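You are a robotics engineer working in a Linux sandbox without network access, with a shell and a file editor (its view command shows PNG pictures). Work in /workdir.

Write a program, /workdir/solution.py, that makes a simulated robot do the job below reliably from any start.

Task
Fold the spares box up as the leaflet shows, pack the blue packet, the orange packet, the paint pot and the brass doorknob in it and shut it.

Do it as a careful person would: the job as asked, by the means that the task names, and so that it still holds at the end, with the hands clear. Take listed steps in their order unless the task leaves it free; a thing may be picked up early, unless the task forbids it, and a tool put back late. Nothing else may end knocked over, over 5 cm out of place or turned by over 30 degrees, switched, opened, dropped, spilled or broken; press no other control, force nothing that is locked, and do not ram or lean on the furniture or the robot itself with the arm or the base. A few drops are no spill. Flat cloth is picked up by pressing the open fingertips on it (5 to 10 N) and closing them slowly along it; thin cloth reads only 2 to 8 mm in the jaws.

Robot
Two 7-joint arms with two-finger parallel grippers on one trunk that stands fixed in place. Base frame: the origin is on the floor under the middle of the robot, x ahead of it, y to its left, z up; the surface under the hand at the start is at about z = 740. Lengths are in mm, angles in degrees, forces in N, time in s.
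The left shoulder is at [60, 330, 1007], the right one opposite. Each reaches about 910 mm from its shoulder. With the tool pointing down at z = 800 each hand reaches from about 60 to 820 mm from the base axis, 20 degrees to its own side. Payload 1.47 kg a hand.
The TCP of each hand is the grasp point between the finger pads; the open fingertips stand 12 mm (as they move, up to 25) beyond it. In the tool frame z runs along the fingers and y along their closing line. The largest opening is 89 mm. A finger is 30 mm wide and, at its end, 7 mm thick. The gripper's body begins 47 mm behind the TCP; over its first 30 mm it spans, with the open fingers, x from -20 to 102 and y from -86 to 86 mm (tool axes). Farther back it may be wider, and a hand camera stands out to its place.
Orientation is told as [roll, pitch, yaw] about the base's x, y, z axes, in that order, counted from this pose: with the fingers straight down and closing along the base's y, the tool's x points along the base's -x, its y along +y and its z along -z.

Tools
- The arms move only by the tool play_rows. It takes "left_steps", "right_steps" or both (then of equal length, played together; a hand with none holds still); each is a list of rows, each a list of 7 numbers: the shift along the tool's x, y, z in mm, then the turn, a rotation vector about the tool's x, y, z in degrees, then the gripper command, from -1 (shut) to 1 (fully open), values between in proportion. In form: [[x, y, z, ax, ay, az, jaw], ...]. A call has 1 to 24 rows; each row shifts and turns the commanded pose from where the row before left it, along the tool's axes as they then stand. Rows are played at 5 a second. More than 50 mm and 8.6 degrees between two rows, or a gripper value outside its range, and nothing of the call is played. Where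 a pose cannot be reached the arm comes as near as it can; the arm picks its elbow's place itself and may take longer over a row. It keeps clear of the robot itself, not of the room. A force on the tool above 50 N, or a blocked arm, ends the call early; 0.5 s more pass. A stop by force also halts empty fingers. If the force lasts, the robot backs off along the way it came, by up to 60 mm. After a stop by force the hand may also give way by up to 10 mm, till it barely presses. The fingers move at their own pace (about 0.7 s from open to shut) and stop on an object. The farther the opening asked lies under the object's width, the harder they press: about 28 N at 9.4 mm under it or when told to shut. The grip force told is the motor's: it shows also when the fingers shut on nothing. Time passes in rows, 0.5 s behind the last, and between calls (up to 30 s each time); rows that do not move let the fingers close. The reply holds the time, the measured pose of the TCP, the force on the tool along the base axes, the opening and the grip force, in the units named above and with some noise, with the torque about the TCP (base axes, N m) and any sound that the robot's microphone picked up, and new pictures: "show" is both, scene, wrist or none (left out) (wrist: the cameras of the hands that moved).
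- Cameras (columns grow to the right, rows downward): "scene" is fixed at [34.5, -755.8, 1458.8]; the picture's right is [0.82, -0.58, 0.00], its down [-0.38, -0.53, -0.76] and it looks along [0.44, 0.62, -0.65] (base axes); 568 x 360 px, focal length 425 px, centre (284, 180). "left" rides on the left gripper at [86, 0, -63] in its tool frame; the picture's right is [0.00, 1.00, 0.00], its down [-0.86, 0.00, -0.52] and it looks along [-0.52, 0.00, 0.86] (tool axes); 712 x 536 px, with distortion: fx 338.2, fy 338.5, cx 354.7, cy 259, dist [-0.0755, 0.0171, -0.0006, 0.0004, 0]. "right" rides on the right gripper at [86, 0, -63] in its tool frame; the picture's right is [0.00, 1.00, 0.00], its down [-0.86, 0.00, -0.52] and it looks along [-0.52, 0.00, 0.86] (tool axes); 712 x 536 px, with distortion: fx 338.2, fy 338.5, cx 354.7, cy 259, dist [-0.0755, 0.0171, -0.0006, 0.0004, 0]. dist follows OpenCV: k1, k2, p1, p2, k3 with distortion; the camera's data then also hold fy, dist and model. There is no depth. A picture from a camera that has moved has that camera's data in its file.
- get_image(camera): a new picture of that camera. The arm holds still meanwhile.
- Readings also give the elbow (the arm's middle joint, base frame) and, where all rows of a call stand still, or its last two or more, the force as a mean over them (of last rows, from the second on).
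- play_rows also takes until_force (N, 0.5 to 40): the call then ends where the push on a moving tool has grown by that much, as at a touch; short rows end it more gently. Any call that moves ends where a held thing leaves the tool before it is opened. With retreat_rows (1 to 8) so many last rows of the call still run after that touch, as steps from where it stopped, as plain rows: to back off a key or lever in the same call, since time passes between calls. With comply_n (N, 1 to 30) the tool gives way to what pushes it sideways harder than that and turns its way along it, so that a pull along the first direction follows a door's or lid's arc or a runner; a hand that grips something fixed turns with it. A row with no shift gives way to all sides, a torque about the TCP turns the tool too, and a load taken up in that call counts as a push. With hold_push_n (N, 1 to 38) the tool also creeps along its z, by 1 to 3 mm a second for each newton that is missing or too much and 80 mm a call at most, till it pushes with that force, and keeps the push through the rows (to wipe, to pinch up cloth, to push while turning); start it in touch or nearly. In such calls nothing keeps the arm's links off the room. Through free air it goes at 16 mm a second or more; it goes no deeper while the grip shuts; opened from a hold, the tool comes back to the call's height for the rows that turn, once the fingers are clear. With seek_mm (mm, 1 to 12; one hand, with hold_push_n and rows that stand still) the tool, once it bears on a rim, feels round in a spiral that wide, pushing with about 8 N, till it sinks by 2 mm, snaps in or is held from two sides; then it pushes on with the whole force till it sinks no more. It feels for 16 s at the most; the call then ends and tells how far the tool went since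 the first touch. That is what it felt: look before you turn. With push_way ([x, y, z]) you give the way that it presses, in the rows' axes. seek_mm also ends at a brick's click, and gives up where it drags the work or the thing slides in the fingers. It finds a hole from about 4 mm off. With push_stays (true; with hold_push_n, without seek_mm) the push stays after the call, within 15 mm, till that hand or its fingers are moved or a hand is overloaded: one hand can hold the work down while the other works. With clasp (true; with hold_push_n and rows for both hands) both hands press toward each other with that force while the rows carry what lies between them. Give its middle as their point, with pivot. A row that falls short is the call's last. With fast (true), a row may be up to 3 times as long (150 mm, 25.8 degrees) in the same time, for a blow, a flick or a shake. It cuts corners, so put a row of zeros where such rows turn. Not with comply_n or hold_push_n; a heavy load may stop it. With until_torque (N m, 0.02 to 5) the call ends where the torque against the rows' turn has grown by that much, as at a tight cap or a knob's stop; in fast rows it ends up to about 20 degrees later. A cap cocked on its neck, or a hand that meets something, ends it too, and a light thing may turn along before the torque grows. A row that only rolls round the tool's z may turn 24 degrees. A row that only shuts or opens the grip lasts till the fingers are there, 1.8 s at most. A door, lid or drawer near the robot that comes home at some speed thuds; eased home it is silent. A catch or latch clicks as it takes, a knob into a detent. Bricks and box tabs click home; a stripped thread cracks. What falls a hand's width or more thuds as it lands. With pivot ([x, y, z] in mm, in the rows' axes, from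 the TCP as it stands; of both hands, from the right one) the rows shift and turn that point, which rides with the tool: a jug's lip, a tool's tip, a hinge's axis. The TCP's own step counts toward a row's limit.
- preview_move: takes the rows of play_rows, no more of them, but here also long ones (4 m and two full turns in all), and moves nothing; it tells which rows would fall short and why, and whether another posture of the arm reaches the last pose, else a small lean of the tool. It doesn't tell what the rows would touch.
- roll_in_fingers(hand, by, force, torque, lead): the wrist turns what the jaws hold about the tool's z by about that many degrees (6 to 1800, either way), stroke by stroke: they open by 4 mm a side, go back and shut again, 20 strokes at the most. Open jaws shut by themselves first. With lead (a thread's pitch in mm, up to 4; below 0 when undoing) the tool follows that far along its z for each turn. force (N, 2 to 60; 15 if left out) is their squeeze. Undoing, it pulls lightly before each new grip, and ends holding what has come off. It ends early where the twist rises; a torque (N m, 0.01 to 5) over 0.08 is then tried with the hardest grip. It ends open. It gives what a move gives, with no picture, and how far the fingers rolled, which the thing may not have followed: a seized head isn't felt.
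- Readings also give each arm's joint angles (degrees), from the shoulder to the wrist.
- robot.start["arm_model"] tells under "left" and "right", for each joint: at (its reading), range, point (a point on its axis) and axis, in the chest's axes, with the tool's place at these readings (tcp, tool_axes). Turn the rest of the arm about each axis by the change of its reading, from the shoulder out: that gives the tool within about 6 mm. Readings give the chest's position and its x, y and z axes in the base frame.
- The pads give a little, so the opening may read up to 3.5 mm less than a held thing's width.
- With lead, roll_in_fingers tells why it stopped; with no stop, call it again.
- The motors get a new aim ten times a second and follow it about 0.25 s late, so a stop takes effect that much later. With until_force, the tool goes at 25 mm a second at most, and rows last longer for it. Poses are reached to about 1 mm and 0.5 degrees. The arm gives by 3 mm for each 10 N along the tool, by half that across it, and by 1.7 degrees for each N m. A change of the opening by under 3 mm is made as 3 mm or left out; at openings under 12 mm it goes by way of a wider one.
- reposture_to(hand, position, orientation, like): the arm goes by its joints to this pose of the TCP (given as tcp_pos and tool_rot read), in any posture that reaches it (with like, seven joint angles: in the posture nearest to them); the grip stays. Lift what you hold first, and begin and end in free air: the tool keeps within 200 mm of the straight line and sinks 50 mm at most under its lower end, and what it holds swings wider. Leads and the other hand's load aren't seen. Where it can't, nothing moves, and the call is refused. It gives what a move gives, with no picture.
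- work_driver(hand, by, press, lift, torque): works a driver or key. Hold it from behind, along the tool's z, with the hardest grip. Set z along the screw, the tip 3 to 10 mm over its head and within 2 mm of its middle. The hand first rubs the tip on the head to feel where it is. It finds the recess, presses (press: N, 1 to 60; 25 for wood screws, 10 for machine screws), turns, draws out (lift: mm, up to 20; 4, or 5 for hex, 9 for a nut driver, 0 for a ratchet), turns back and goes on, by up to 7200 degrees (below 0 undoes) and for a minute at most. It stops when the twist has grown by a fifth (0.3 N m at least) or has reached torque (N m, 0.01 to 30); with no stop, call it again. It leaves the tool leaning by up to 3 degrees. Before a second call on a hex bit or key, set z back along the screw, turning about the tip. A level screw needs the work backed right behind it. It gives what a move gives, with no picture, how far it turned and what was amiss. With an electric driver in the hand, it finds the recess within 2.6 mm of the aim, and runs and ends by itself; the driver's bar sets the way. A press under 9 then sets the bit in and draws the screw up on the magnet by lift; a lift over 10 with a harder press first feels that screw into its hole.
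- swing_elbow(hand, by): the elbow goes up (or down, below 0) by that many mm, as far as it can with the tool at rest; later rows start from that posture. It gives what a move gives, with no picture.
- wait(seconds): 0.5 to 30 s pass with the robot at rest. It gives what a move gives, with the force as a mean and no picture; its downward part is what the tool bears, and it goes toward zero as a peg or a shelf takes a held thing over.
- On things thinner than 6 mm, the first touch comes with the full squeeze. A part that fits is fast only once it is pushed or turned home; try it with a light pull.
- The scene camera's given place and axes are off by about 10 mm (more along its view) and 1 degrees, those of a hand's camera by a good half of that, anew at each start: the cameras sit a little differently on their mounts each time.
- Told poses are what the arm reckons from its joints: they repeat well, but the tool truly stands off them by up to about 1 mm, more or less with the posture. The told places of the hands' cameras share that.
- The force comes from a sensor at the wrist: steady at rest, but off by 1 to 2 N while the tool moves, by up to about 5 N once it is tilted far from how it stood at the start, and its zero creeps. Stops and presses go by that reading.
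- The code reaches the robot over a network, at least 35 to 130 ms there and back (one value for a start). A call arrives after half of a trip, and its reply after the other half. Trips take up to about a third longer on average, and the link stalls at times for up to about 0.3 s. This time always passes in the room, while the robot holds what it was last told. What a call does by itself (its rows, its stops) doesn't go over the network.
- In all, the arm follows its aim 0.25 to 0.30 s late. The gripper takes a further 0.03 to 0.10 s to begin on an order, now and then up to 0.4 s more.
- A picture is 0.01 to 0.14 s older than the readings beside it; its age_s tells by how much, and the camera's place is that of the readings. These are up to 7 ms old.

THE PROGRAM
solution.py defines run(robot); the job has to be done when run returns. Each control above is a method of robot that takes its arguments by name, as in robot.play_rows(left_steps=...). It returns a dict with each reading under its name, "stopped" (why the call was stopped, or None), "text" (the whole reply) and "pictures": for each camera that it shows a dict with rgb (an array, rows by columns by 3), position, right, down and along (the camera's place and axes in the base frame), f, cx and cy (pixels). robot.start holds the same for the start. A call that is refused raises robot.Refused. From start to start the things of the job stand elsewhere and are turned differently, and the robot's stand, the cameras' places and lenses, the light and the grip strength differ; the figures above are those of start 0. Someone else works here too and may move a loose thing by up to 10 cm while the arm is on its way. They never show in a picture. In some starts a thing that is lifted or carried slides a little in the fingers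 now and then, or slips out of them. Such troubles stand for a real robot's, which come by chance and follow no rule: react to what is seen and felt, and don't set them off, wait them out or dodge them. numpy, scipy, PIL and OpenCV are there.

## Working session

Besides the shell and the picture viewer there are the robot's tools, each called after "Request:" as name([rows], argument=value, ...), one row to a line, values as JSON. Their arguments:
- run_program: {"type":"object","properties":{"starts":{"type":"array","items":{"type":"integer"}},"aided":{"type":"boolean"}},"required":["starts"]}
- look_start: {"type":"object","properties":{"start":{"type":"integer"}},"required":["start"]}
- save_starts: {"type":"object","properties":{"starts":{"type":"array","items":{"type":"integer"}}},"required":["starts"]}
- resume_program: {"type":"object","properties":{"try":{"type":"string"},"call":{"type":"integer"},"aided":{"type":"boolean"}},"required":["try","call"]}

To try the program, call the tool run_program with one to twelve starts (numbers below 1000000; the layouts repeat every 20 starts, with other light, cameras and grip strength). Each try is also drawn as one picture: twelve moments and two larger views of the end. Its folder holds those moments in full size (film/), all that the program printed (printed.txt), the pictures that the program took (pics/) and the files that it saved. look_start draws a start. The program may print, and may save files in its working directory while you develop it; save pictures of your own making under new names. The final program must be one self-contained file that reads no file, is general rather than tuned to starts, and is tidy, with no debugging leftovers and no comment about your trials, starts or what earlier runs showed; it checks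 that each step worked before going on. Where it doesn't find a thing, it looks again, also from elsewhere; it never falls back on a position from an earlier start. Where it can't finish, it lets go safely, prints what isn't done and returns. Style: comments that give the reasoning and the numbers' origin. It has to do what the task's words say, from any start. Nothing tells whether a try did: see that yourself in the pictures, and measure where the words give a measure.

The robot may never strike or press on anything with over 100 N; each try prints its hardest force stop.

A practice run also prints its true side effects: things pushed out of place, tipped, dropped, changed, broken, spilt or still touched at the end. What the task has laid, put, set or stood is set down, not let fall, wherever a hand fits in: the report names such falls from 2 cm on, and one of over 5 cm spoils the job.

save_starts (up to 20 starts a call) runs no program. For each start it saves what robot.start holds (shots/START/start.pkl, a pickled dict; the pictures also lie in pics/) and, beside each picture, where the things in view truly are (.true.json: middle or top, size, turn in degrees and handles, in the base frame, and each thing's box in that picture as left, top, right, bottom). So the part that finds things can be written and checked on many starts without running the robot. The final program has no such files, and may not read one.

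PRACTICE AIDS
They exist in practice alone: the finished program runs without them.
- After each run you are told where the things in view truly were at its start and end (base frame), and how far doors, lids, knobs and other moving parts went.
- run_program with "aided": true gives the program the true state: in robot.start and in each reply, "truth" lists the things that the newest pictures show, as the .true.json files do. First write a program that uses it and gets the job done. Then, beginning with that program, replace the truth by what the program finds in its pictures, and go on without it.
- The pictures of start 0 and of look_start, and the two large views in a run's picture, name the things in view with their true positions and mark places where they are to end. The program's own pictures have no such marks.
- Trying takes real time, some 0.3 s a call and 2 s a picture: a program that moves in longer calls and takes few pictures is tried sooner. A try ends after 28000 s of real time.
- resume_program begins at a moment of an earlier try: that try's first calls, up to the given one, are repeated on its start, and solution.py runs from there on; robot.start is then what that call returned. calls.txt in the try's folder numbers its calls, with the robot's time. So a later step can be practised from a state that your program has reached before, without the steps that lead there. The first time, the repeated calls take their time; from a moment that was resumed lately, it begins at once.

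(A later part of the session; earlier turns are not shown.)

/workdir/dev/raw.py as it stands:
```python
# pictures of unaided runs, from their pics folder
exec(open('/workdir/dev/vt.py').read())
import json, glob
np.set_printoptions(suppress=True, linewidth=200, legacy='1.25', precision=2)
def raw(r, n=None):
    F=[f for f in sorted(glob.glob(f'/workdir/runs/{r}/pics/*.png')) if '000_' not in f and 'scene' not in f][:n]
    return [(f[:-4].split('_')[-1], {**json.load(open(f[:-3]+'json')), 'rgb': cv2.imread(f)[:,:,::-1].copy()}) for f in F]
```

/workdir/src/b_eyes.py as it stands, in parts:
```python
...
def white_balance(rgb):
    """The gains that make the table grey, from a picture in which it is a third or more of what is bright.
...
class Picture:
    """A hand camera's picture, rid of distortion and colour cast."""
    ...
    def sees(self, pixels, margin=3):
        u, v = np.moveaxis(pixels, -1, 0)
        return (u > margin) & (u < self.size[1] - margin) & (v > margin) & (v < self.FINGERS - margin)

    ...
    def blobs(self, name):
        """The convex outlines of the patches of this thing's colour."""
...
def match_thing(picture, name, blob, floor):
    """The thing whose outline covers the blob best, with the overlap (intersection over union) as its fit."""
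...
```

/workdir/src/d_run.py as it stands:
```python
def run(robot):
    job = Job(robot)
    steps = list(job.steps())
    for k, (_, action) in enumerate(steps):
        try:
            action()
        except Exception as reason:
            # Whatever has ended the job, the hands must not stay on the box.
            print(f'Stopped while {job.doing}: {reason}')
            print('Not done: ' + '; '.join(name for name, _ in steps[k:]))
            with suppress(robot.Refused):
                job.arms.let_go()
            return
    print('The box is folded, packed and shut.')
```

View /workdir/a.png

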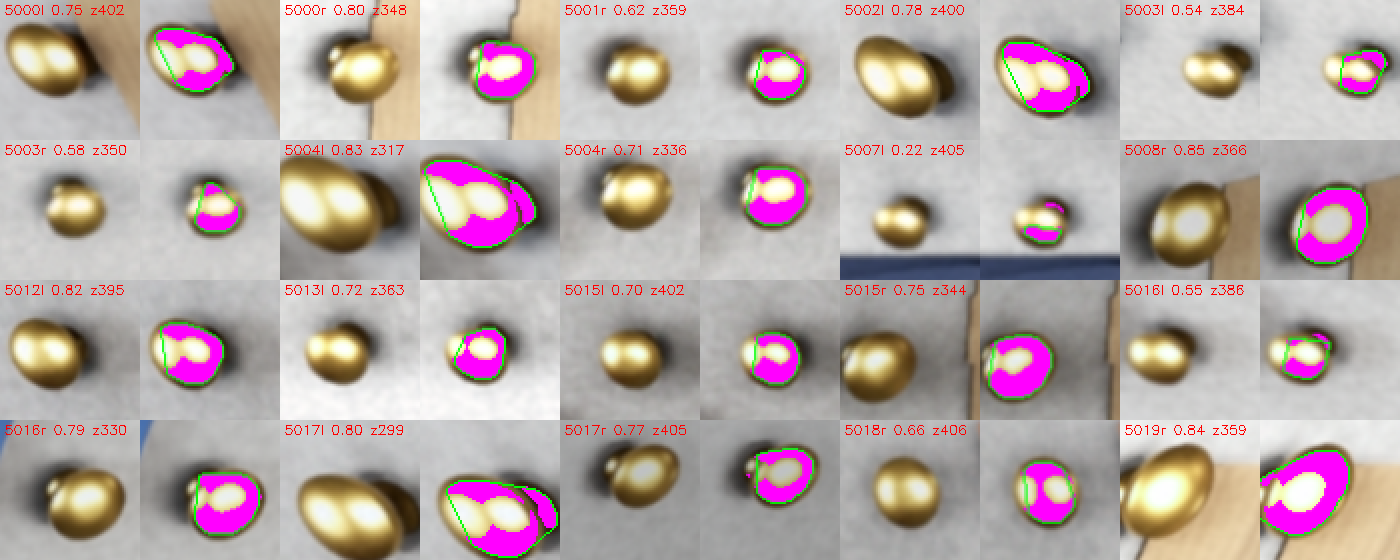

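```bash
cd /workdir; ls -d runs/069* runs/070*; cat > dev/knob2.py <<'EOF'
exec(open('/workdir/dev/raw.py').read())
for r in sys.argv[1:]:
    R=[d for h,d in raw(r) if h=='right']
    g=white_balance(R[0]['rgb'][:305]); out=[]
    for k,d in enumerate(R):
        p=Picture(d,np.zeros(7),g)
        bl=[b for b in p.blobs('brass doorknob') if p.sees(b,2).all()]
        fits=[(match_thing(p,'brass doorknob',b,0).fit,b) for b in bl]
        if fits:
            f,b=max(fits,key=lambda x:x[0])
            if f>.3: out.append(f'{k}:{d["position"][2]-740:.0f}={f:.2f}')
    print(r, g, ' '.join(out))
EOF
ls runs | grep -E '^0(69|70)_' | xargs -P 4 -n 1 python3 dev/knob2.py
```

```text
runs/069_start119
runs/070_start1076
runs/070_start1197
runs/070_start200
runs/070_start321
runs/070_start442
runs/070_start563
runs/070_start687
runs/070_start709
runs/070_start832
runs/070_start954
070_start1076 [0.91 0.97 1.13] 0:376=0.74 3:225=0.79 6:376=0.72 9:226=0.78 12:376=0.72 15:227=0.79
070_start1197 [0.98 1.   1.03] 0:376=0.64 1:336=0.55 3:227=0.80 7:355=0.67 9:190=0.79 10:194=0.85 13:355=0.61 22:309=0.63 23:310=0.62 24:308=0.64 34:195=0.84 38:192=0.85 41:299=0.88
070_start200 [1.   1.   0.99] 0:377=0.79 1:336=0.78 3:228=0.88 4:186=0.93 7:356=0.78 10:194=0.95 13:356=0.72 38:196=0.96 41:299=0.93
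069_start119 [0.98 1.01 1.02] 0:376=0.60 1:335=0.63 4:185=0.95 5:277=0.87 6:357=0.68 10:195=0.94 11:194=0.93 12:196=0.94 15:356=0.64 27:196=0.89 35:193=0.95 39:197=0.94 44:356=0.70 45:194=0.95 48:300=0.89
070_start321 [1.01 1.   0.99] 0:376=0.75 7:356=0.70 9:357=0.80 13:356=0.69 38:196=0.94 41:299=0.93
070_start442 [1.02 1.   0.98] 0:376=0.67 6:357=0.67 8:356=0.36 10:355=0.66 12:357=0.35 15:197=0.82 18:356=0.59 19:355=0.36 27:309=0.68 28:310=0.67 29:309=0.67 39:193=0.84 43:189=0.84 46:300=0.87
070_start563 [1. 1. 1.] 0:376=0.79 7:357=0.67 8:356=0.74 9:195=0.85 12:356=0.65 13:356=0.76 14:193=0.90 16:355=0.64 17:356=0.75 38:193=0.88 42:195=0.86 45:300=0.90
070_start687 [1. 1. 1.] 6:357=0.70 8:356=0.36 12:197=0.80 14:356=0.54 15:356=0.66 35:193=0.83 38:195=0.84 40:356=0.51 41:356=0.67 50:195=0.82 53:300=0.85
070_start709 [0.98 1.01 1.01] 0:375=0.65 7:356=0.70 10:195=0.86 13:356=0.48 14:357=0.66 30:193=0.91 42:196=0.86 45:300=0.91
070_start832 [1. 1. 1.] 0:377=0.74 1:336=0.65 6:356=0.71 12:195=0.95 14:356=0.53 15:356=0.74 36:356=0.53 37:356=0.76 38:194=0.91 50:193=0.94 53:300=0.92
070_start954 [0.98 1.   1.01] 0:376=0.70 1:337=0.64 3:226=0.87 4:186=0.89 6:357=0.60 9:192=0.85 10:357=0.64 16:195=0.85 18:356=0.58 43:194=0.86 46:300=0.85
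```

```bash
cd /workdir; cat src/a_core.py src/b_eyes.py src/c_job.py src/d_run.py > solution.py; python3 -m py_compile solution.py; awk 'length>120' solution.py | wc -l; wc -l solution.py; diff dev/solution_v1.py solution.py; cp solution.py dev/solution_v2.py
```

```text
0
1355 solution.py
324,329c324,334
<     """The gains that make the table grey, from a picture that is mostly table.  A cast is 10 % at most."""
<     logs = np.log(rgb[(rgb.min(2) > 100) & (rgb.max(2) < 250)].astype(float))
<     casts, cast = logs - logs.mean(1, keepdims=True), np.zeros(3)
<     for reach in (0.07, 0.04, 0.03):
<         near = abs(casts - cast).max(1) < reach
<         cast = np.median(casts[near], axis=0) if near.any() else cast
---
>     """The gains that make the table grey, from a picture in which it is a third or more of what is bright.
> 
>     Light and camera together can make the table as tan as card is otherwise.  But whatever the cast, it is the least
>     tan of the large bright surfaces; only blue cloth, by far, and small things lie below it."""
>     logs = np.log(rgb[(rgb.min(2) > max(40, np.percentile(rgb.min(2), 90) / 2)) & (rgb.max(2) < 254)].astype(float))
>     casts = logs - logs.mean(1, keepdims=True)
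>     tan = casts[:, 0] - casts[:, 2]
>     near = abs(tan - np.percentile(tan[tan > -0.35], 20)) < 0.03
>     for _ in range(4):
>         cast = np.median(casts[near], axis=0)
>         near = abs(casts - cast).max(1) < 0.03
```

Request:
run_program(starts=[1076,2004,2125,2246,2368,2490,2511,2633,2755,2878])

```text
start 1076: the program ran to its end; ended at 730 s after 371 calls; force stops 0; side effects: none; picture: runs/072_start1076/film.png
truly, at the start (base frame, mm): spares box middle [448.0, -17.0, 741.0], turned 21.0 degrees; blue packet middle [481.0, -375.0, 751.0], turned 169.0 degrees; spares box inside top [447.0, -16.0, 743.0], turned 21.0 degrees; orange packet middle [652.0, -366.0, 752.0], turned 74.0 degrees; paint pot middle [407.0, -273.0, 758.0], turned -6.0 degrees; brass doorknob middle [499.0, -309.0, 755.0], turned 31.0 degrees; spares box right side middle [551.0, 23.0, 741.0], turned to 0.0 degrees (shut 90.0, open 0.0); spares box right back ear middle [509.0, 130.0, 741.0], turned to 0.0 degrees (shut 90.0, open 0.0); spares box back wall middle [405.0, 91.0, 741.0], turned to -0.0 degrees (shut 90.0, open 0.0); spares box right front ear middle [593.0, -86.0, 741.0], turned to -0.0 degrees (shut 90.0, open 0.0); spares box front wall middle [490.0, -125.0, 741.0], turned to -0.0 degrees (shut 90.0, open 0.0); spares box wall top middle [500.0, -150.0, 741.0], turned to -0.0 degrees (shut 90.0, open 0.0); spares box left side middle [345.0, -57.0, 741.0], turned to 0.0 degrees (shut 90.0, open 0.0); spares box inner wall middle [510.0, -176.0, 741.0], turned to 0.0 degrees (shut 90.0, open 0.0); spares box left back ear middle [303.0, 50.0, 741.0], turned to 0.0 degrees (shut 90.0, open 0.0); spares box left front ear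 middle [387.0, -167.0, 741.0], turned to -0.0 degrees (shut 90.0, open 0.0)
truly, at the end (base frame, mm): spares box middle [404.0, -58.0, 741.0], turned 0.0 degrees; spares box inside top [404.0, -56.0, 743.0], turned 0.0 degrees; spares box right lid wing middle [483.0, -54.0, 771.0], turned to 98.2 degrees (shut 90.0, open 0.0); spares box right side middle [490.0, -58.0, 766.0], turned to 90.4 degrees (shut 90.0, open 0.0); spares box lid middle [404.0, -50.0, 789.0], turned to 92.7 degrees (shut 90.0, open 0.0); spares box wall top middle [404.0, -146.0, 790.0], turned to 90.1 degrees (shut 90.0, open 0.0); spares box right front ear middle [461.0, -146.0, 765.0], turned to 89.6 degrees (shut 90.0, open 0.0); spares box right back ear middle [463.0, 31.0, 765.0], turned to 89.4 degrees (shut 90.0, open 0.0); spares box lid flap middle [404.0, -138.0, 770.0], turned to 87.0 degrees (shut 90.0, open 0.0); spares box inner wall middle [404.0, -142.0, 766.0], turned to 89.0 degrees (shut 90.0, open 0.0); spares box front wall middle [404.0, -149.0, 766.0], turned to 89.4 degrees (shut 90.0, open 0.0); spares box back wall middle [404.0, 35.0, 766.0], turned to 87.4 degrees (shut 90.0, open 0.0); spares box left lid wing middle [324.0, -54.0, 771.0], turned to 97.8 degrees (shut 90.0, open 0.0); spares box left side middle [318.0, -58.0, 766.0], turned to 91.5 degrees (shut 90.0, open 0.0); spares box leaflet middle [764.0, 152.0, 873.0], turned -97.0 degrees
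truly, parts that move: spares box right side turns from 90 (shut) to 0 (open) degrees: 0 at the start, 0 to 158.2 on the way, 90.4 at the end; spares box right back ear turns from 90 (shut) to 0 (open) degrees: 0 at the start, -69.9 to 158.7 on the way, 89.4 at the end; spares box back wall turns from 90 (shut) to 0 (open) degrees: -0 at the start, -0.1 to 90.6 on the way, 87.4 at the end; spares box right front ear turns from 90 (shut) to 0 (open) degrees: -0 at the start, -70 to 158.3 on the way, 89.6 at the end; spares box front wall turns from 90 (shut) to 0 (open) degrees: -0 at the start, -0 to 90.6 on the way, 89.4 at the end; spares box wall top turns from 90 (shut) to 0 (open) degrees: -0 at the start, -0 to 98.7 on the way, 90.1 at the end; spares box left side turns from 90 (shut) to 0 (open) degrees: 0 at the start, 0 to 160.2 on the way, 91.5 at the end; spares box inner wall turns from 90 (shut) to 0 (open) degrees: 0 at the start, 0 to 106.5 on the way, 89 at the end
The box is folded, packed and shut.

start 2004: the program ran to its end; ended at 722 s after 381 calls; force stops 0; side effects: none; picture: runs/072_start2004/film.png
truly, at the start (base frame, mm): spares box middle [361.0, 74.0, 741.0], turned 3.0 degrees; blue packet middle [402.0, -390.0, 751.0], turned 38.0 degrees; spares box inside top [361.0, 76.0, 743.0], turned 3.0 degrees; orange packet middle [581.0, -309.0, 752.0], turned 142.0 degrees; paint pot middle [476.0, -292.0, 758.0], turned -107.0 degrees; brass doorknob middle [450.0, -218.0, 755.0], turned 112.0 degrees; spares box right front ear middle [477.0, -38.0, 741.0], turned to -0.0 degrees (shut 90.0, open 0.0); spares box right side middle [472.0, 79.0, 741.0], turned to 0.0 degrees (shut 90.0, open 0.0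); spares box front wall middle [366.0, -42.0, 741.0], turned to -0.0 degrees (shut 90.0, open 0.0); spares box wall top middle [368.0, -69.0, 741.0], turned to -0.0 degrees (shut 90.0, open 0.0); spares box inner wall middle [369.0, -96.0, 741.0], turned to 0.0 degrees (shut 90.0, open 0.0); spares box right back ear middle [466.0, 194.0, 741.0], turned to 0.0 degrees (shut 90.0, open 0.0); spares box back wall middle [356.0, 190.0, 741.0], turned to -0.0 degrees (shut 90.0, open 0.0); spares box left front ear middle [256.0, -48.0, 741.0], turned to -0.0 degrees (shut 90.0, open 0.0); spares box left side middle [251.0, 69.0, 741.0], turned to 0.0 degrees (shut 90.0, open 0.0); spares box left back ear middle [246.0, 184.0, 741.0], turned to 0.0 degrees (shut 90.0, open 0.0)
truly, at the end (base frame, mm): spares box middle [395.0, -60.0, 741.0], turned 0.0 degrees; spares box inside top [395.0, -58.0, 743.0], turned 0.0 degrees; spares box right lid wing middle [475.0, -56.0, 771.0], turned to 97.2 degrees (shut 90.0, open 0.0); spares box right side middle [482.0, -60.0, 766.0], turned to 89.9 degrees (shut 90.0, open 0.0); spares box lid middle [395.0, -53.0, 790.0], turned to 92.3 degrees (shut 90.0, open 0.0); spares box wall top middle [395.0, -148.0, 790.0], turned to 89.1 degrees (shut 90.0, open 0.0); spares box right front ear middle [453.0, -148.0, 766.0], turned to 89.6 degrees (shut 90.0, open 0.0); spares box right back ear middle [455.0, 29.0, 766.0], turned to 89.4 degrees (shut 90.0, open 0.0); spares box lid flap middle [395.0, -140.0, 771.0], turned to 87.2 degrees (shut 90.0, open 0.0); spares box inner wall middle [395.0, -145.0, 766.0], turned to 90.1 degrees (shut 90.0, open 0.0); spares box front wall middle [395.0, -152.0, 766.0], turned to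 89.4 degrees (shut 90.0, open 0.0); spares box back wall middle [395.0, 33.0, 766.0], turned to 87.4 degrees (shut 90.0, open 0.0); spares box left lid wing middle [316.0, -56.0, 771.0], turned to 97.0 degrees (shut 90.0, open 0.0); spares box left side middle [309.0, -60.0, 766.0], turned to 91.0 degrees (shut 90.0, open 0.0); spares box leaflet middle [726.0, 301.0, 873.0], turned -84.0 degrees
truly, parts that move: spares box right front ear turns from 90 (shut) to 0 (open) degrees: -0 at the start, -68.5 to 156.3 on the way, 89.6 at the end; spares box right side turns from 90 (shut) to 0 (open) degrees: 0 at the start, 0 to 157.8 on the way, 89.9 at the end; spares box front wall turns from 90 (shut) to 0 (open) degrees: -0 at the start, -0 to 90.6 on the way, 89.4 at the end; spares box wall top turns from 90 (shut) to 0 (open) degrees: -0 at the start, -0 to 98.6 on the way, 89.1 at the end; spares box inner wall turns from 90 (shut) to 0 (open) degrees: 0 at the start, 0 to 109.9 on the way, 90.1 at the end; spares box right back ear turns from 90 (shut) to 0 (open) degrees: 0 at the start, -68.5 to 157.1 on the way, 89.4 at the end; spares box back wall turns from 90 (shut) to 0 (open) degrees: -0 at the start, -0.1 to 90.5 on the way, 87.4 at the end; spares box left front ear turns from 90 (shut) to 0 (open) degrees: -0 at the start, -73.7 to 159.5 on the way, 89.6 at the end
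The box is folded, packed and shut.

start 2125: the program ran to its end; ended at 705 s after 380 calls; force stops 0; side effects: none; picture: runs/072_start2125/film.png
truly, at the start (base frame, mm): spares box middle [340.0, 207.0, 741.0], turned -1.0 degrees; blue packet middle [424.0, -98.0, 751.0], turned -25.0 degrees; spares box inside top [340.0, 209.0, 743.0], turned -1.0 degrees; orange packet middle [509.0, -213.0, 752.0], turned 174.0 degrees; paint pot middle [317.0, -47.0, 758.0], turned 171.0 degrees; brass doorknob middle [257.0, -86.0, 755.0], turned 62.0 degrees; spares box right side middle [451.0, 205.0, 741.0], turned to 0.0 degrees (shut 90.0, open 0.0); spares box right back ear middle [452.0, 321.0, 741.0], turned to 0.0 degrees (shut 90.0, open 0.0); spares box leaflet middle [632.0, 421.0, 873.0], turned -80.0 degrees; spares box back wall middle [341.0, 323.0, 741.0], turned to -0.0 degrees (shut 90.0, open 0.0); spares box right front ear middle [449.0, 88.0, 741.0], turned to -0.0 degrees (shut 90.0, open 0.0); spares box right lid wing middle [444.0, 435.0, 741.0], turned to 0.0 degrees (shut 90.0, open 0.0); spares box front wall middle [338.0, 91.0, 741.0], turned to -0.0 degrees (shut 90.0, open 0.0); spares box lid middle [343.0, 433.0, 741.0], turned to 0.0 degrees (shut 90.0, open 0.0); spares box inner wall middle [338.0, 37.0, 741.0], turned to 0.0 degrees (shut 90.0, open 0.0); spares box wall top middle [338.0, 64.0, 741.0], turned to -0.0 degrees (shut 90.0, open 0.0)
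truly, at the end (base frame, mm): spares box middle [371.0, -68.0, 741.0], turned -1.0 degrees; spares box inside top [371.0, -66.0, 743.0], turned -1.0 degrees; spares box right lid wing middle [451.0, -66.0, 770.0], turned to 96.6 degrees (shut 90.0, open 0.0); spares box right side middle [458.0, -70.0, 766.0], turned to 90.0 degrees (shut 90.0, open 0.0); spares box lid middle [371.0, -61.0, 789.0], turned to 92.9 degrees (shut 90.0, open 0.0); spares box wall top middle [370.0, -157.0, 789.0], turned to 93.8 degrees (shut 90.0, open 0.0); spares box right front ear middle [427.0, -158.0, 766.0], turned to 89.6 degrees (shut 90.0, open 0.0); spares box right back ear middle [432.0, 19.0, 765.0], turned to 89.4 degrees (shut 90.0, open 0.0); spares box lid flap middle [370.0, -148.0, 769.0], turned to 86.7 degrees (shut 90.0, open 0.0); spares box inner wall middle [370.0, -153.0, 765.0], turned to 85.4 degrees (shut 90.0, open 0.0); spares box front wall middle [370.0, -160.0, 766.0], turned to 89.4 degrees (shut 90.0, open 0.0); spares box back wall middle [373.0, 25.0, 766.0], turned to 87.4 degrees (shut 90.0, open 0.0); spares box left lid wing middle [291.0, -63.0, 770.0], turned to 95.4 degrees (shut 90.0, open 0.0); spares box left side middle [285.0, -67.0, 766.0], turned to 90.0 degrees (shut 90.0, open 0.0)
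truly, parts that move: spares box right side turns from 90 (shut) to 0 (open) degrees: 0 at the start, 0 to 158.1 on the way, 90 at the end; spares box right back ear turns from 90 (shut) to 0 (open) degrees: 0 at the start, -69.5 to 156.8 on the way, 89.4 at the end; spares box back wall turns from 90 (shut) to 0 (open) degrees: -0 at the start, -0.1 to 90.5 on the way, 87.4 at the end; spares box right front ear turns from 90 (shut) to 0 (open) degrees: -0 at the start, -69.5 to 159.4 on the way, 89.6 at the end; spares box right lid wing turns from 90 (shut) to 0 (open) degrees: 0 at the start, 0 to 167.2 on the way, 96.6 at the end; spares box front wall turns from 90 (shut) to 0 (open) degrees: -0 at the start, -0 to 90.6 on the way, 89.4 at the end; spares box lid turns from 90 (shut) to 0 (open) degrees: 0 at the start, 0 to 92.9 on the way, 92.9 at the end; spares box inner wall turns from 90 (shut) to 0 (open) degrees: 0 at the start, 0 to 109.3 on the way, 85.4 at the end
The box is folded, packed and shut.

start 2246: the program ran to its end; ended at 783 s after 404 calls; force stops 0; side effects: none; picture: runs/072_start2246/film.png
truly, at the start (base frame, mm): spares box middle [412.0, 110.0, 741.0], turned 4.0 degrees; blue packet middle [434.0, -324.0, 751.0], turned 18.0 degrees; spares box inside top [412.0, 112.0, 743.0], turned 4.0 degrees; orange packet middle [430.0, -229.0, 752.0], turned -52.0 degrees; paint pot middle [245.0, -61.0, 758.0], turned 38.0 degrees; brass doorknob middle [261.0, -203.0, 755.0], turned -50.0 degrees; spares box right side middle [523.0, 117.0, 741.0], turned to 0.0 degrees (shut 90.0, open 0.0); spares box right front ear middle [530.0, 0.0, 741.0], turned to -0.0 degrees (shut 90.0, open 0.0);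 spares box right back ear middle [515.0, 232.0, 741.0], turned to 0.0 degrees (shut 90.0, open 0.0); spares box front wall middle [419.0, -5.0, 741.0], turned to -0.0 degrees (shut 90.0, open 0.0); spares box back wall middle [405.0, 226.0, 741.0], turned to -0.0 degrees (shut 90.0, open 0.0); spares box wall top middle [421.0, -33.0, 741.0], turned to -0.0 degrees (shut 90.0, open 0.0); spares box inner wall middle [423.0, -60.0, 741.0], turned to 0.0 degrees (shut 90.0, open 0.0); spares box left side middle [302.0, 103.0, 741.0], turned to 0.0 degrees (shut 90.0, open 0.0); spares box leaflet middle [645.0, 370.0, 873.0], turned -87.0 degrees; spares box right lid wing middle [498.0, 345.0, 741.0], turned to 0.0 degrees (shut 90.0, open 0.0)
truly, at the end (base frame, mm): spares box middle [380.0, -71.0, 741.0], turned -2.0 degrees; spares box inside top [380.0, -69.0, 743.0], turned -2.0 degrees; spares box right lid wing middle [460.0, -70.0, 771.0], turned to 97.2 degrees (shut 90.0, open 0.0); spares box right side middle [467.0, -74.0, 766.0], turned to 90.0 degrees (shut 90.0, open 0.0); spares box lid middle [381.0, -64.0, 790.0], turned to 92.5 degrees (shut 90.0, open 0.0); spares box wall top middle [378.0, -160.0, 790.0], turned to 90.5 degrees (shut 90.0, open 0.0); spares box right front ear middle [435.0, -161.0, 766.0], turned to 89.6 degrees (shut 90.0, open 0.0); spares box right back ear middle [443.0, 16.0, 765.0], turned to 89.4 degrees (shut 90.0, open 0.0); spares box lid flap middle [378.0, -151.0, 770.0], turned to 87.1 degrees (shut 90.0, open 0.0); spares box inner wall middle [378.0, -156.0, 766.0], turned to 88.7 degrees (shut 90.0, open 0.0); spares box front wall middle [378.0, -163.0, 766.0], turned to 89.4 degrees (shut 90.0, open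 0.0); spares box back wall middle [383.0, 22.0, 766.0], turned to 87.4 degrees (shut 90.0, open 0.0); spares box left lid wing middle [301.0, -65.0, 771.0], turned to 96.1 degrees (shut 90.0, open 0.0); spares box left side middle [294.0, -68.0, 766.0], turned to 90.3 degrees (shut 90.0, open 0.0)
truly, parts that move: spares box right side turns from 90 (shut) to 0 (open) degrees: 0 at the start, 0 to 158 on the way, 90 at the end; spares box right front ear turns from 90 (shut) to 0 (open) degrees: -0 at the start, -69.8 to 156.6 on the way, 89.6 at the end; spares box right back ear turns from 90 (shut) to 0 (open) degrees: 0 at the start, -69.8 to 158.3 on the way, 89.4 at the end; spares box front wall turns from 90 (shut) to 0 (open) degrees: -0 at the start, -0 to 90.6 on the way, 89.4 at the end; spares box back wall turns from 90 (shut) to 0 (open) degrees: -0 at the start, -0.1 to 90.5 on the way, 87.4 at the end; spares box wall top turns from 90 (shut) to 0 (open) degrees: -0 at the start, -0 to 98.3 on the way, 90.5 at the end; spares box inner wall turns from 90 (shut) to 0 (open) degrees: 0 at the start, 0 to 108 on the way, 88.7 at the end; spares box left side turns from 90 (shut) to 0 (open) degrees: 0 at the start, 0 to 158.2 on the way, 90.3 at the end
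packing: the fingers came down on something
The box is folded, packed and shut.

start 2368: the program ran to its end; ended at 757 s after 403 calls; force stops 0; side effects: none; picture: runs/072_start2368/film.png
truly, at the start (base frame, mm): spares box middle [374.0, 136.0, 741.0], turned 8.0 degrees; blue packet middle [351.0, -160.0, 751.0], turned -74.0 degrees; spares box inside top [374.0, 137.0, 743.0], turned 8.0 degrees; orange packet middle [310.0, -248.0, 752.0], turned 153.0 degrees; paint pot middle [246.0, -54.0, 758.0], turned -19.0 degrees; brass doorknob middle [338.0, -87.0, 755.0], turned 57.0 degrees; spares box right side middle [484.0, 152.0, 741.0], turned to 0.0 degrees (shut 90.0, open 0.0); spares box right front ear middle [500.0, 35.0, 741.0], turned to -0.0 degrees (shut 90.0, open 0.0); spares box front wall middle [391.0, 21.0, 741.0], turned to -0.0 degrees (shut 90.0, open 0.0); spares box wall top middle [395.0, -6.0, 741.0], turned to -0.0 degrees (shut 90.0, open 0.0); spares box right back ear middle [467.0, 266.0, 741.0], turned to 0.0 degrees (shut 90.0, open 0.0); spares box inner wall middle [399.0, -33.0, 741.0], turned to 0.0 degrees (shut 90.0, open 0.0); spares box back wall middle [358.0, 250.0, 741.0], turned to -0.0 degrees (shut 90.0, open 0.0); spares box left side middle [265.0, 120.0, 741.0], turned to 0.0 degrees (shut 90.0, open 0.0); spares box left front ear middle [282.0, 4.0, 741.0], turned to -0.0 degrees (shut 90.0, open 0.0); spares box left back ear middle [248.0, 234.0, 741.0], turned to 0.0 degrees (shut 90.0, open 0.0)
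truly, at the end (base frame, mm): spares box middle [376.0, -76.0, 741.0], turned -1.0 degrees; spares box inside top [376.0, -74.0, 743.0], turned -1.0 degrees; spares box right lid wing middle [456.0, -73.0, 771.0], turned to 96.6 degrees (shut 90.0, open 0.0); spares box right side middle [462.0, -77.0, 766.0], turned to 89.5 degrees (shut 90.0, open 0.0); spares box lid middle [376.0, -69.0, 789.0], turned to 92.6 degrees (shut 90.0, open 0.0); spares box wall top middle [374.0, -165.0, 789.0], turned to 92.1 degrees (shut 90.0, open 0.0); spares box right front ear middle [432.0, -165.0, 766.0], turned to 89.6 degrees (shut 90.0, open 0.0); spares box right back ear middle [437.0, 11.0, 766.0], turned to 89.4 degrees (shut 90.0, open 0.0); spares box lid flap middle [375.0, -156.0, 770.0], turned to 87.0 degrees (shut 90.0, open 0.0); spares box inner wall middle [374.0, -161.0, 766.0], turned to 87.1 degrees (shut 90.0, open 0.0); spares box front wall middle [374.0, -168.0, 766.0], turned to 89.4 degrees (shut 90.0, open 0.0); spares box back wall middle [377.0, 17.0, 766.0], turned to 87.4 degrees (shut 90.0, open 0.0); spares box left lid wing middle [295.0, -71.0, 771.0], turned to 94.7 degrees (shut 90.0, open 0.0); spares box left side middle [290.0, -75.0, 766.0], turned to 91.4 degrees (shut 90.0, open 0.0); blue work shorts middle [862.0, -150.0, 743.0], its own corners (two of the hem, then the upper outer ends) [[1100.0, -467.0, 747.0], [1100.0, 167.0, 747.0], [620.0, 48.0, 747.0], [621.0, -345.0, 751.0]], the middle of its top edge [620.0, -150.0, 742.0], 100% lying open
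truly, parts that move: spares box right side turns from 90 (shut) to 0 (open) degrees: 0 at the start, 0 to 157.7 on the way, 89.5 at the end; spares box right front ear turns from 90 (shut) to 0 (open) degrees: -0 at the start, -67.9 to 157.1 on the way, 89.6 at the end; spares box front wall turns from 90 (shut) to 0 (open) degrees: -0 at the start, -0 to 90.6 on the way, 89.4 at the end; spares box wall top turns from 90 (shut) to 0 (open) degrees: -0 at the start, -0 to 98.7 on the way, 92.1 at the end; spares box right back ear turns from 90 (shut) to 0 (open) degrees: 0 at the start, -67.9 to 157.3 on the way, 89.4 at the end; spares box inner wall turns from 90 (shut) to 0 (open) degrees: 0 at the start, 0 to 109.5 on the way, 87.1 at the end; spares box back wall turns from 90 (shut) to 0 (open) degrees: -0 at the start, -0.1 to 90.5 on the way, 87.4 at the end; spares box left side turns from 90 (shut) to 0 (open) degrees: 0 at the start, 0 to 159 on the way, 91.4 at the end
making room for the blank: the grip is empty
The box is folded, packed and shut.

start 2490: the program ran to its end; ended at 776 s after 393 calls; force stops 0; side effects: none; picture: runs/072_start2490/film.png
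truly, at the start (base frame, mm): spares box middle [329.0, 220.0, 741.0], turned 2.0 degrees; blue packet middle [401.0, -95.0, 751.0], turned 9.0 degrees; spares box inside top [328.0, 222.0, 743.0], turned 2.0 degrees; orange packet middle [458.0, -276.0, 752.0], turned 106.0 degrees; paint pot middle [296.0, -163.0, 758.0], turned -15.0 degrees; brass doorknob middle [275.0, -232.0, 755.0], turned 76.0 degrees; spares box right side middle [439.0, 223.0, 741.0], turned to 0.0 degrees (shut 90.0, open 0.0); spares box right front ear middle [442.0, 106.0, 741.0], turned to -0.0 degrees (shut 90.0, open 0.0); spares box front wall middle [332.0, 104.0, 741.0], turned to -0.0 degrees (shut 90.0, open 0.0); spares box wall top middle [332.0, 77.0, 741.0], turned to -0.0 degrees (shut 90.0, open 0.0); spares box right back ear middle [436.0, 338.0, 741.0], turned to 0.0 degrees (shut 90.0, open 0.0); spares box inner wall middle [333.0, 50.0, 741.0], turned to 0.0 degrees (shut 90.0, open 0.0); spares box back wall middle [325.0, 336.0, 741.0], turned to -0.0 degrees (shut 90.0, open 0.0); spares box left side middle [218.0, 217.0, 741.0], turned to 0.0 degrees (shut 90.0, open 0.0); spares box left front ear middle [221.0, 100.0, 741.0], turned to -0.0 degrees (shut 90.0, open 0.0); spares box left back ear middle [215.0, 332.0, 741.0], turned to 0.0 degrees (shut 90.0, open 0.0)
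truly, at the end (base frame, mm): spares box middle [378.0, -67.0, 741.0], turned 0.0 degrees; spares box inside top [378.0, -65.0, 743.0], turned 0.0 degrees; spares box right lid wing middle [457.0, -63.0, 770.0], turned to 97.8 degrees (shut 90.0, open 0.0); spares box right side middle [464.0, -67.0, 766.0], turned to 90.1 degrees (shut 90.0, open 0.0); spares box lid middle [378.0, -60.0, 789.0], turned to 92.9 degrees (shut 90.0, open 0.0); spares box wall top middle [377.0, -156.0, 789.0], turned to 93.5 degrees (shut 90.0, open 0.0); spares box right front ear middle [435.0, -156.0, 765.0], turned to 89.6 degrees (shut 90.0, open 0.0); spares box right back ear middle [438.0, 21.0, 765.0], turned to 89.6 degrees (shut 90.0, open 0.0); spares box lid flap middle [378.0, -147.0, 769.0], turned to 86.7 degrees (shut 90.0, open 0.0); spares box inner wall middle [378.0, -152.0, 765.0], turned to 85.7 degrees (shut 90.0, open 0.0); spares box front wall middle [377.0, -159.0, 766.0], turned to 89.4 degrees (shut 90.0, open 0.0); spares box back wall middle [378.0, 26.0, 766.0], turned to 87.4 degrees (shut 90.0, open 0.0); spares box left lid wing middle [298.0, -63.0, 770.0], turned to 96.9 degrees (shut 90.0, open 0.0); spares box left side middle [292.0, -67.0, 766.0], turned to 91.5 degrees (shut 90.0, open 0.0); blue work shorts middle [862.0, -150.0, 743.0], its own corners (two of the hem, then the upper outer ends) [[1100.0, -467.0, 747.0], [1100.0, 167.0, 747.0], [620.0, 48.0, 747.0], [621.0, -345.0, 751.0]], the middle of its top edge [620.0, -150.0, 742.0], 100% lying open
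truly, parts that move: spares box right side turns from 90 (shut) to 0 (open) degrees: 0 at the start, 0 to 157.9 on the way, 90.1 at the end; spares box right front ear turns from 90 (shut) to 0 (open) degrees: -0 at the start, -68.8 to 156.8 on the way, 89.6 at the end; spares box front wall turns from 90 (shut) to 0 (open) degrees: -0 at the start, -0 to 90.6 on the way, 89.4 at the end; spares box wall top turns from 90 (shut) to 0 (open) degrees: -0 at the start, -0 to 98.1 on the way, 93.5 at the end; spares box right back ear turns from 90 (shut) to 0 (open) degrees: 0 at the start, -68.7 to 157.9 on the way, 89.6 at the end; spares box inner wall turns from 90 (shut) to 0 (open) degrees: 0 at the start, 0 to 109.4 on the way, 85.7 at the end; spares box back wall turns from 90 (shut) to 0 (open) degrees: -0 at the start, -0.1 to 90.5 on the way, 87.4 at the end; spares box left side turns from 90 (shut) to 0 (open) degrees: 0 at the start, 0 to 159.2 on the way, 91.5 at the end
The box is folded, packed and shut.

start 2511: the program ran to its end; ended at 719 s after 382 calls; force stops 0; side effects: none; picture: runs/072_start2511/film.png
truly, at the start (base frame, mm): spares box middle [411.0, 55.0, 741.0], turned 19.0 degrees; blue packet middle [486.0, -296.0, 751.0], turned 27.0 degrees; spares box inside top [411.0, 56.0, 743.0], turned 19.0 degrees; orange packet middle [467.0, -187.0, 752.0], turned -34.0 degrees; paint pot middle [432.0, -425.0, 758.0], turned 154.0 degrees; brass doorknob middle [285.0, -185.0, 755.0], turned 65.0 degrees; spares box front wall middle [449.0, -55.0, 741.0], turned to -0.0 degrees (shut 90.0, open 0.0); spares box wall top middle [458.0, -80.0, 741.0], turned to -0.0 degrees (shut 90.0, open 0.0);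 spares box inner wall middle [467.0, -106.0, 741.0], turned to 0.0 degrees (shut 90.0, open 0.0); spares box right front ear middle [554.0, -20.0, 741.0], turned to -0.0 degrees (shut 90.0, open 0.0); spares box right side middle [516.0, 91.0, 741.0], turned to 0.0 degrees (shut 90.0, open 0.0); spares box left front ear middle [345.0, -92.0, 741.0], turned to -0.0 degrees (shut 90.0, open 0.0); spares box left side middle [307.0, 19.0, 741.0], turned to 0.0 degrees (shut 90.0, open 0.0); spares box back wall middle [373.0, 164.0, 741.0], turned to -0.0 degrees (shut 90.0, open 0.0); spares box right back ear middle [478.0, 200.0, 741.0], turned to 0.0 degrees (shut 90.0, open 0.0); spares box left back ear middle [269.0, 128.0, 741.0], turned to 0.0 degrees (shut 90.0, open 0.0)
truly, at the end (base frame, mm): spares box middle [398.0, -61.0, 741.0], turned 0.0 degrees; spares box inside top [398.0, -59.0, 743.0], turned 0.0 degrees; spares box right lid wing middle [477.0, -56.0, 771.0], turned to 97.7 degrees (shut 90.0, open 0.0); spares box right side middle [484.0, -60.0, 766.0], turned to 90.7 degrees (shut 90.0, open 0.0); spares box lid middle [398.0, -54.0, 789.0], turned to 92.7 degrees (shut 90.0, open 0.0); spares box wall top middle [398.0, -149.0, 789.0], turned to 91.7 degrees (shut 90.0, open 0.0); spares box right front ear middle [455.0, -149.0, 765.0], turned to 89.6 degrees (shut 90.0, open 0.0); spares box right back ear middle [457.0, 28.0, 765.0], turned to 89.5 degrees (shut 90.0, open 0.0); spares box lid flap middle [398.0, -141.0, 769.0], turned to 86.9 degrees (shut 90.0, open 0.0); spares box inner wall middle [398.0, -145.0, 766.0], turned to 87.5 degrees (shut 90.0, open 0.0); spares box front wall middle [398.0, -153.0, 766.0], turned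 to 89.4 degrees (shut 90.0, open 0.0); spares box back wall middle [397.0, 32.0, 766.0], turned to 87.4 degrees (shut 90.0, open 0.0); spares box left lid wing middle [318.0, -57.0, 771.0], turned to 96.9 degrees (shut 90.0, open 0.0); spares box left side middle [312.0, -61.0, 766.0], turned to 91.2 degrees (shut 90.0, open 0.0); spares box leaflet middle [726.0, 286.0, 873.0], turned -96.0 degrees
truly, parts that move: spares box front wall turns from 90 (shut) to 0 (open) degrees: -0 at the start, -0 to 90.6 on the way, 89.4 at the end; spares box wall top turns from 90 (shut) to 0 (open) degrees: -0 at the start, -0 to 98.8 on the way, 91.7 at the end; spares box inner wall turns from 90 (shut) to 0 (open) degrees: 0 at the start, 0 to 109.7 on the way, 87.5 at the end; spares box right front ear turns from 90 (shut) to 0 (open) degrees: -0 at the start, -73 to 157.4 on the way, 89.6 at the end; spares box right side turns from 90 (shut) to 0 (open) degrees: 0 at the start, 0 to 159.2 on the way, 90.7 at the end; spares box left front ear turns from 90 (shut) to 0 (open) degrees: -0 at the start, -74.1 to 158 on the way, 89.6 at the end; spares box left side turns from 90 (shut) to 0 (open) degrees: 0 at the start, 0 to 159.5 on the way, 91.2 at the end; spares box back wall turns from 90 (shut) to 0 (open) degrees: -0 at the start, -0.1 to 90.5 on the way, 87.4 at the end
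The box is folded, packed and shut.

start 2633: the program ran to its end; ended at 733 s after 384 calls; force stops 0; side effects: none; picture: runs/072_start2633/film.png
truly, at the start (base frame, mm): spares box middle [386.0, 21.0, 741.0], turned -28.0 degrees; blue packet middle [297.0, -275.0, 751.0], turned -37.0 degrees; spares box inside top [387.0, 22.0, 743.0], turned -28.0 degrees; orange packet middle [396.0, -316.0, 752.0], turned -40.0 degrees; paint pot middle [446.0, -419.0, 758.0], turned 16.0 degrees; brass doorknob middle [564.0, -181.0, 755.0], turned 78.0 degrees; spares box right side middle [483.0, -32.0, 741.0], turned to 0.0 degrees (shut 90.0, open 0.0); spares box right back ear middle [538.0, 70.0, 741.0], turned to 0.0 degrees (shut 90.0, open 0.0); spares box back wall middle [441.0, 123.0, 741.0], turned to -0.0 degrees (shut 90.0, open 0.0); spares box right front ear middle [428.0, -135.0, 741.0], turned to -0.0 degrees (shut 90.0, open 0.0); spares box front wall middle [331.0, -81.0, 741.0], turned to -0.0 degrees (shut 90.0, open 0.0); spares box left side middle [289.0, 73.0, 741.0], turned to 0.0 degrees (shut 90.0, open 0.0); spares box wall top middle [318.0, -105.0, 741.0], turned to -0.0 degrees (shut 90.0, open 0.0); spares box left back ear middle [343.0, 174.0, 741.0], turned to 0.0 degrees (shut 90.0, open 0.0); spares box right lid wing middle [583.0, 175.0, 741.0], turned to 0.0 degrees (shut 90.0, open 0.0); spares box lid middle [493.0, 220.0, 741.0], turned to 0.0 degrees (shut 90.0, open 0.0)
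truly, at the end (base frame, mm): spares box middle [398.0, -59.0, 741.0], turned 0.0 degrees; spares box inside top [398.0, -57.0, 743.0], turned 0.0 degrees; spares box right lid wing middle [477.0, -55.0, 771.0], turned to 97.1 degrees (shut 90.0, open 0.0); spares box right side middle [484.0, -59.0, 766.0], turned to 89.8 degrees (shut 90.0, open 0.0); spares box lid middle [398.0, -52.0, 789.0], turned to 92.6 degrees (shut 90.0, open 0.0); spares box wall top middle [398.0, -148.0, 789.0], turned to 92.4 degrees (shut 90.0, open 0.0); spares box right front ear middle [455.0, -148.0, 766.0], turned to 89.6 degrees (shut 90.0, open 0.0); spares box right back ear middle [457.0, 29.0, 766.0], turned to 89.5 degrees (shut 90.0, open 0.0); spares box lid flap middle [398.0, -139.0, 770.0], turned to 87.0 degrees (shut 90.0, open 0.0); spares box inner wall middle [398.0, -144.0, 766.0], turned to 86.7 degrees (shut 90.0, open 0.0); spares box front wall middle [398.0, -151.0, 766.0], turned to 89.4 degrees (shut 90.0, open 0.0); spares box back wall middle [398.0, 34.0, 766.0], turned to 87.4 degrees (shut 90.0, open 0.0); spares box left lid wing middle [318.0, -55.0, 771.0], turned to 97.7 degrees (shut 90.0, open 0.0); spares box left side middle [312.0, -59.0, 766.0], turned to 91.5 degrees (shut 90.0, open 0.0); spares box leaflet middle [719.0, 283.0, 873.0], turned -83.0 degrees
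truly, parts that move: spares box right side turns from 90 (shut) to 0 (open) degrees: 0 at the start, 0 to 158.2 on the way, 89.8 at the end; spares box right back ear turns from 90 (shut) to 0 (open) degrees: 0 at the start, -69.8 to 156.2 on the way, 89.5 at the end; spares box back wall turns from 90 (shut) to 0 (open) degrees: -0 at the start, -0.1 to 90.5 on the way, 87.4 at the end; spares box right front ear turns from 90 (shut) to 0 (open) degrees: -0 at the start, -69.9 to 157.5 on the way, 89.6 at the end; spares box front wall turns from 90 (shut) to 0 (open) degrees: -0 at the start, -0 to 90.6 on the way, 89.4 at the end; spares box left side turns from 90 (shut) to 0 (open) degrees: 0 at the start, 0 to 159.2 on the way, 91.5 at the end; spares box wall top turns from 90 (shut) to 0 (open) degrees: -0 at the start, -0.1 to 98.7 on the way, 92.4 at the end; spares box left back ear turns from 90 (shut) to 0 (open) degrees: 0 at the start, -73.4 to 157.2 on the way, 89.7 at the end
The box is folded, packed and shut.

start 2755: the program ran to its end; ended at 772 s after 409 calls; force stops 0; side effects: none; picture: runs/072_start2755/film.png
truly, at the start (base frame, mm): spares box middle [398.0, 208.0, 741.0], turned 14.0 degrees; blue packet middle [317.0, -295.0, 751.0], turned -63.0 degrees; spares box inside top [397.0, 210.0, 743.0], turned 14.0 degrees; orange packet middle [472.0, -150.0, 752.0], turned -89.0 degrees; paint pot middle [297.0, -193.0, 758.0], turned -4.0 degrees; brass doorknob middle [411.0, -43.0, 755.0], turned 11.0 degrees; spares box front wall middle [425.0, 96.0, 741.0], turned to -0.0 degrees (shut 90.0, open 0.0); spares box right side middle [505.0, 234.0, 741.0], turned to 0.0 degrees (shut 90.0,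 open 0.0); spares box wall top middle [431.0, 69.0, 741.0], turned to -0.0 degrees (shut 90.0, open 0.0); spares box right front ear middle [533.0, 120.0, 741.0], turned to -0.0 degrees (shut 90.0, open 0.0); spares box inner wall middle [438.0, 43.0, 741.0], turned to 0.0 degrees (shut 90.0, open 0.0); spares box left side middle [290.0, 182.0, 741.0], turned to 0.0 degrees (shut 90.0, open 0.0); spares box left front ear middle [318.0, 68.0, 741.0], turned to -0.0 degrees (shut 90.0, open 0.0); spares box back wall middle [370.0, 321.0, 741.0], turned to -0.0 degrees (shut 90.0, open 0.0); spares box right back ear middle [478.0, 346.0, 741.0], turned to 0.0 degrees (shut 90.0, open 0.0); spares box left back ear middle [263.0, 294.0, 741.0], turned to 0.0 degrees (shut 90.0, open 0.0)
truly, at the end (base frame, mm): spares box middle [382.0, -72.0, 741.0], turned -2.0 degrees; spares box inside top [382.0, -70.0, 743.0], turned -2.0 degrees; spares box right lid wing middle [462.0, -72.0, 771.0], turned to 97.6 degrees (shut 90.0, open 0.0); spares box right side middle [469.0, -76.0, 766.0], turned to 90.0 degrees (shut 90.0, open 0.0); spares box lid middle [382.0, -65.0, 789.0], turned to 92.8 degrees (shut 90.0, open 0.0); spares box wall top middle [378.0, -161.0, 790.0], turned to 87.5 degrees (shut 90.0, open 0.0); spares box right front ear middle [436.0, -163.0, 766.0], turned to 89.6 degrees (shut 90.0, open 0.0); spares box right back ear middle [445.0, 14.0, 765.0], turned to 89.4 degrees (shut 90.0, open 0.0); spares box lid flap middle [379.0, -152.0, 769.0], turned to 86.9 degrees (shut 90.0, open 0.0); spares box inner wall middle [378.0, -157.0, 766.0], turned to 91.7 degrees (shut 90.0, open 0.0); spares box front wall middle [378.0, -164.0, 766.0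], turned to 89.4 degrees (shut 90.0, open 0.0); spares box back wall middle [386.0, 21.0, 766.0], turned to 87.4 degrees (shut 90.0, open 0.0); spares box left lid wing middle [302.0, -65.0, 771.0], turned to 94.7 degrees (shut 90.0, open 0.0); spares box left side middle [296.0, -68.0, 766.0], turned to 90.0 degrees (shut 90.0, open 0.0); blue work shorts middle [862.0, -150.0, 743.0], its own corners (two of the hem, then the upper outer ends) [[1100.0, -467.0, 747.0], [1100.0, 167.0, 747.0], [620.0, 48.0, 747.0], [621.0, -345.0, 751.0]], the middle of its top edge [620.0, -150.0, 742.0], 100% lying open
truly, parts that move: spares box front wall turns from 90 (shut) to 0 (open) degrees: -0 at the start, -0 to 90.6 on the way, 89.4 at the end; spares box right side turns from 90 (shut) to 0 (open) degrees: 0 at the start, 0 to 158 on the way, 90 at the end; spares box wall top turns from 90 (shut) to 0 (open) degrees: -0 at the start, -0 to 98.4 on the way, 87.5 at the end; spares box right front ear turns from 90 (shut) to 0 (open) degrees: -0 at the start, -69.1 to 157.4 on the way, 89.6 at the end; spares box inner wall turns from 90 (shut) to 0 (open) degrees: 0 at the start, 0 to 109.5 on the way, 91.7 at the end; spares box left side turns from 90 (shut) to 0 (open) degrees: 0 at the start, 0 to 158.2 on the way, 90 at the end; spares box left front ear turns from 90 (shut) to 0 (open) degrees: -0 at the start, -70 to 156.5 on the way, 89.6 at the end; spares box back wall turns from 90 (shut) to 0 (open) degrees: -0 at the start, -0.1 to 90.5 on the way, 87.4 at the end
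packing: the grip is empty
The box is folded, packed and shut.

start 2878: the program ran to its end; ended at 319 s after 175 calls; force stops 0; side effects: none; picture: runs/072_start2878/film.png
truly, at the start (base frame, mm): spares box middle [349.0, 135.0, 741.0], turned 0.0 degrees; blue packet middle [279.0, -123.0, 751.0], turned -144.0 degrees; spares box inside top [349.0, 136.0, 743.0], turned 0.0 degrees; orange packet middle [334.0, -225.0, 752.0], turned 112.0 degrees; paint pot middle [584.0, -5.0, 758.0], turned 165.0 degrees; brass doorknob middle [359.0, -305.0, 755.0], turned 105.0 degrees; spares box right front ear middle [458.0, 16.0, 741.0], turned to -0.0 degrees (shut 90.0, open 0.0); spares box right side middle [460.0, 134.0, 741.0], turned to 0.0 degrees (shut 90.0, open 0.0); spares box front wall middle [348.0, 19.0, 741.0], turned to -0.0 degrees (shut 90.0, open 0.0); spares box wall top middle [348.0, -9.0, 741.0], turned to -0.0 degrees (shut 90.0, open 0.0); spares box inner wall middle [347.0, -36.0, 741.0], turned to 0.0 degrees (shut 90.0, open 0.0); spares box right back ear middle [460.0, 249.0, 741.0], turned to 0.0 degrees (shut 90.0, open 0.0); spares box back wall middle [350.0, 250.0, 741.0], turned to -0.0 degrees (shut 90.0, open 0.0); spares box left front ear middle [237.0, 18.0, 741.0], turned to -0.0 degrees (shut 90.0, open 0.0); spares box left side middle [238.0, 136.0, 741.0], turned to 0.0 degrees (shut 90.0, open 0.0); spares box left back ear middle [239.0, 251.0, 741.0], turned to 0.0 degrees (shut 90.0, open 0.0)
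truly, at the end (base frame, mm): spares box middle [358.0, -70.0, 742.0], turned -1.0 degrees; blue packet middle [299.0, -467.0, 751.0], turned 180.0 degrees; spares box inside top [358.0, -69.0, 743.0], turned -1.0 degrees; orange packet middle [465.0, -377.0, 752.0], turned 179.0 degrees; paint pot middle [525.0, -468.0, 758.0], turned 166.0 degrees; brass doorknob middle [361.0, -377.0, 755.0], turned 135.0 degrees; spares box right side middle [445.0, -72.0, 766.0], turned to 89.5 degrees (shut 90.0, open 0.0); spares box front wall middle [356.0, -186.0, 742.0], turned to 0.0 degrees (shut 90.0, open 0.0); spares box left back ear middle [250.0, 47.0, 742.0], turned to 0.0 degrees (shut 90.0, open 0.0); spares box left side middle [248.0, -69.0, 742.0], turned to 0.0 degrees (shut 90.0, open 0.0); spares box right front ear middle [460.0, -184.0, 765.0], turned to -35.2 degrees (shut 90.0, open 0.0); spares box wall top middle [356.0, -213.0, 742.0], turned to 0.0 degrees (shut 90.0, open 0.0); spares box inner wall middle [356.0, -240.0, 742.0], turned to 0.0 degrees (shut 90.0, open 0.0); spares box back wall middle [360.0, 45.0, 741.0], turned to -0.0 degrees (shut 90.0, open 0.0); spares box left front ear middle [246.0, -186.0, 742.0], turned to 0.0 degrees (shut 90.0, open 0.0); spares box right back ear middle [462.0, 38.0, 765.0], turned to -35.2 degrees (shut 90.0, open 0.0)
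truly, parts that move: spares box right front ear turns from 90 (shut) to 0 (open) degrees: -0 at the start, -69.3 to -0 on the way, -35.2 at the end; spares box right side turns from 90 (shut) to 0 (open) degrees: 0 at the start, 0 to 158.1 on the way, 89.5 at the end; spares box front wall turns from 90 (shut) to 0 (open) degrees: -0 at the start, -0 to -0 on the way, 0 at the end; spares box wall top turns from 90 (shut) to 0 (open) degrees: -0 at the start, -0 to -0 on the way, 0 at the end; spares box inner wall turns from 90 (shut) to 0 (open) degrees: 0 at the start, 0 to 0 on the way, 0 at the end; spares box right back ear turns from 90 (shut) to 0 (open) degrees: 0 at the start, -69.3 to 0 on the way, -35.2 at the end; spares box back wall turns from 90 (shut) to 0 (open) degrees: -0 at the start, -0 to -0 on the way, -0 at the end; spares box left front ear turns from 90 (shut) to 0 (open) degrees: -0 at the start, -0 to -0 on the way, 0 at the end
making room for the blank: stopped in row 4 (right hand): the held thing left the tool; the commanded pose is now the measured one
folding a side up: left hand out of reach, approached as far as the arm can: row 3 (row 3: the arm would meet the other arm; short by 38.0 mm and 2.0 
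folding a side up: left hand out of reach, approached as far as the arm can: row 3 (row 3: the arm would meet the other arm; short by 35.0 mm and 2.0 
folding a side up: left hand out of reach, approached as far as the arm can: row 3 (row 3: the arm would meet the other arm; short by 35.0 mm and 2.0 
folding a side up: left hand out of reach, approached as far as the arm can: row 3 (row 3: the arm would meet the other arm; short by 30.0 mm and 2.0 
folding a side up: left hand out of reach, approached as far as the arm can: row 3 (row 3: the arm would meet the other arm; short by 28.0 mm and 1.0 
folding a side up: left hand out of reach, approached as far as the arm can: row 3 (row 3: the arm would meet the other arm; short by 20.0 mm and 1.0 
Stopped while folding a side up: it does not come right
Not done: fold the near side up; turn the near back ear in; turn the far back ear in; turn the near front ear in; turn the far front ear in; roll the front wall in; fold the far wing up; fold the near wing up; fold the flap up; pack the things; shut the lid
```

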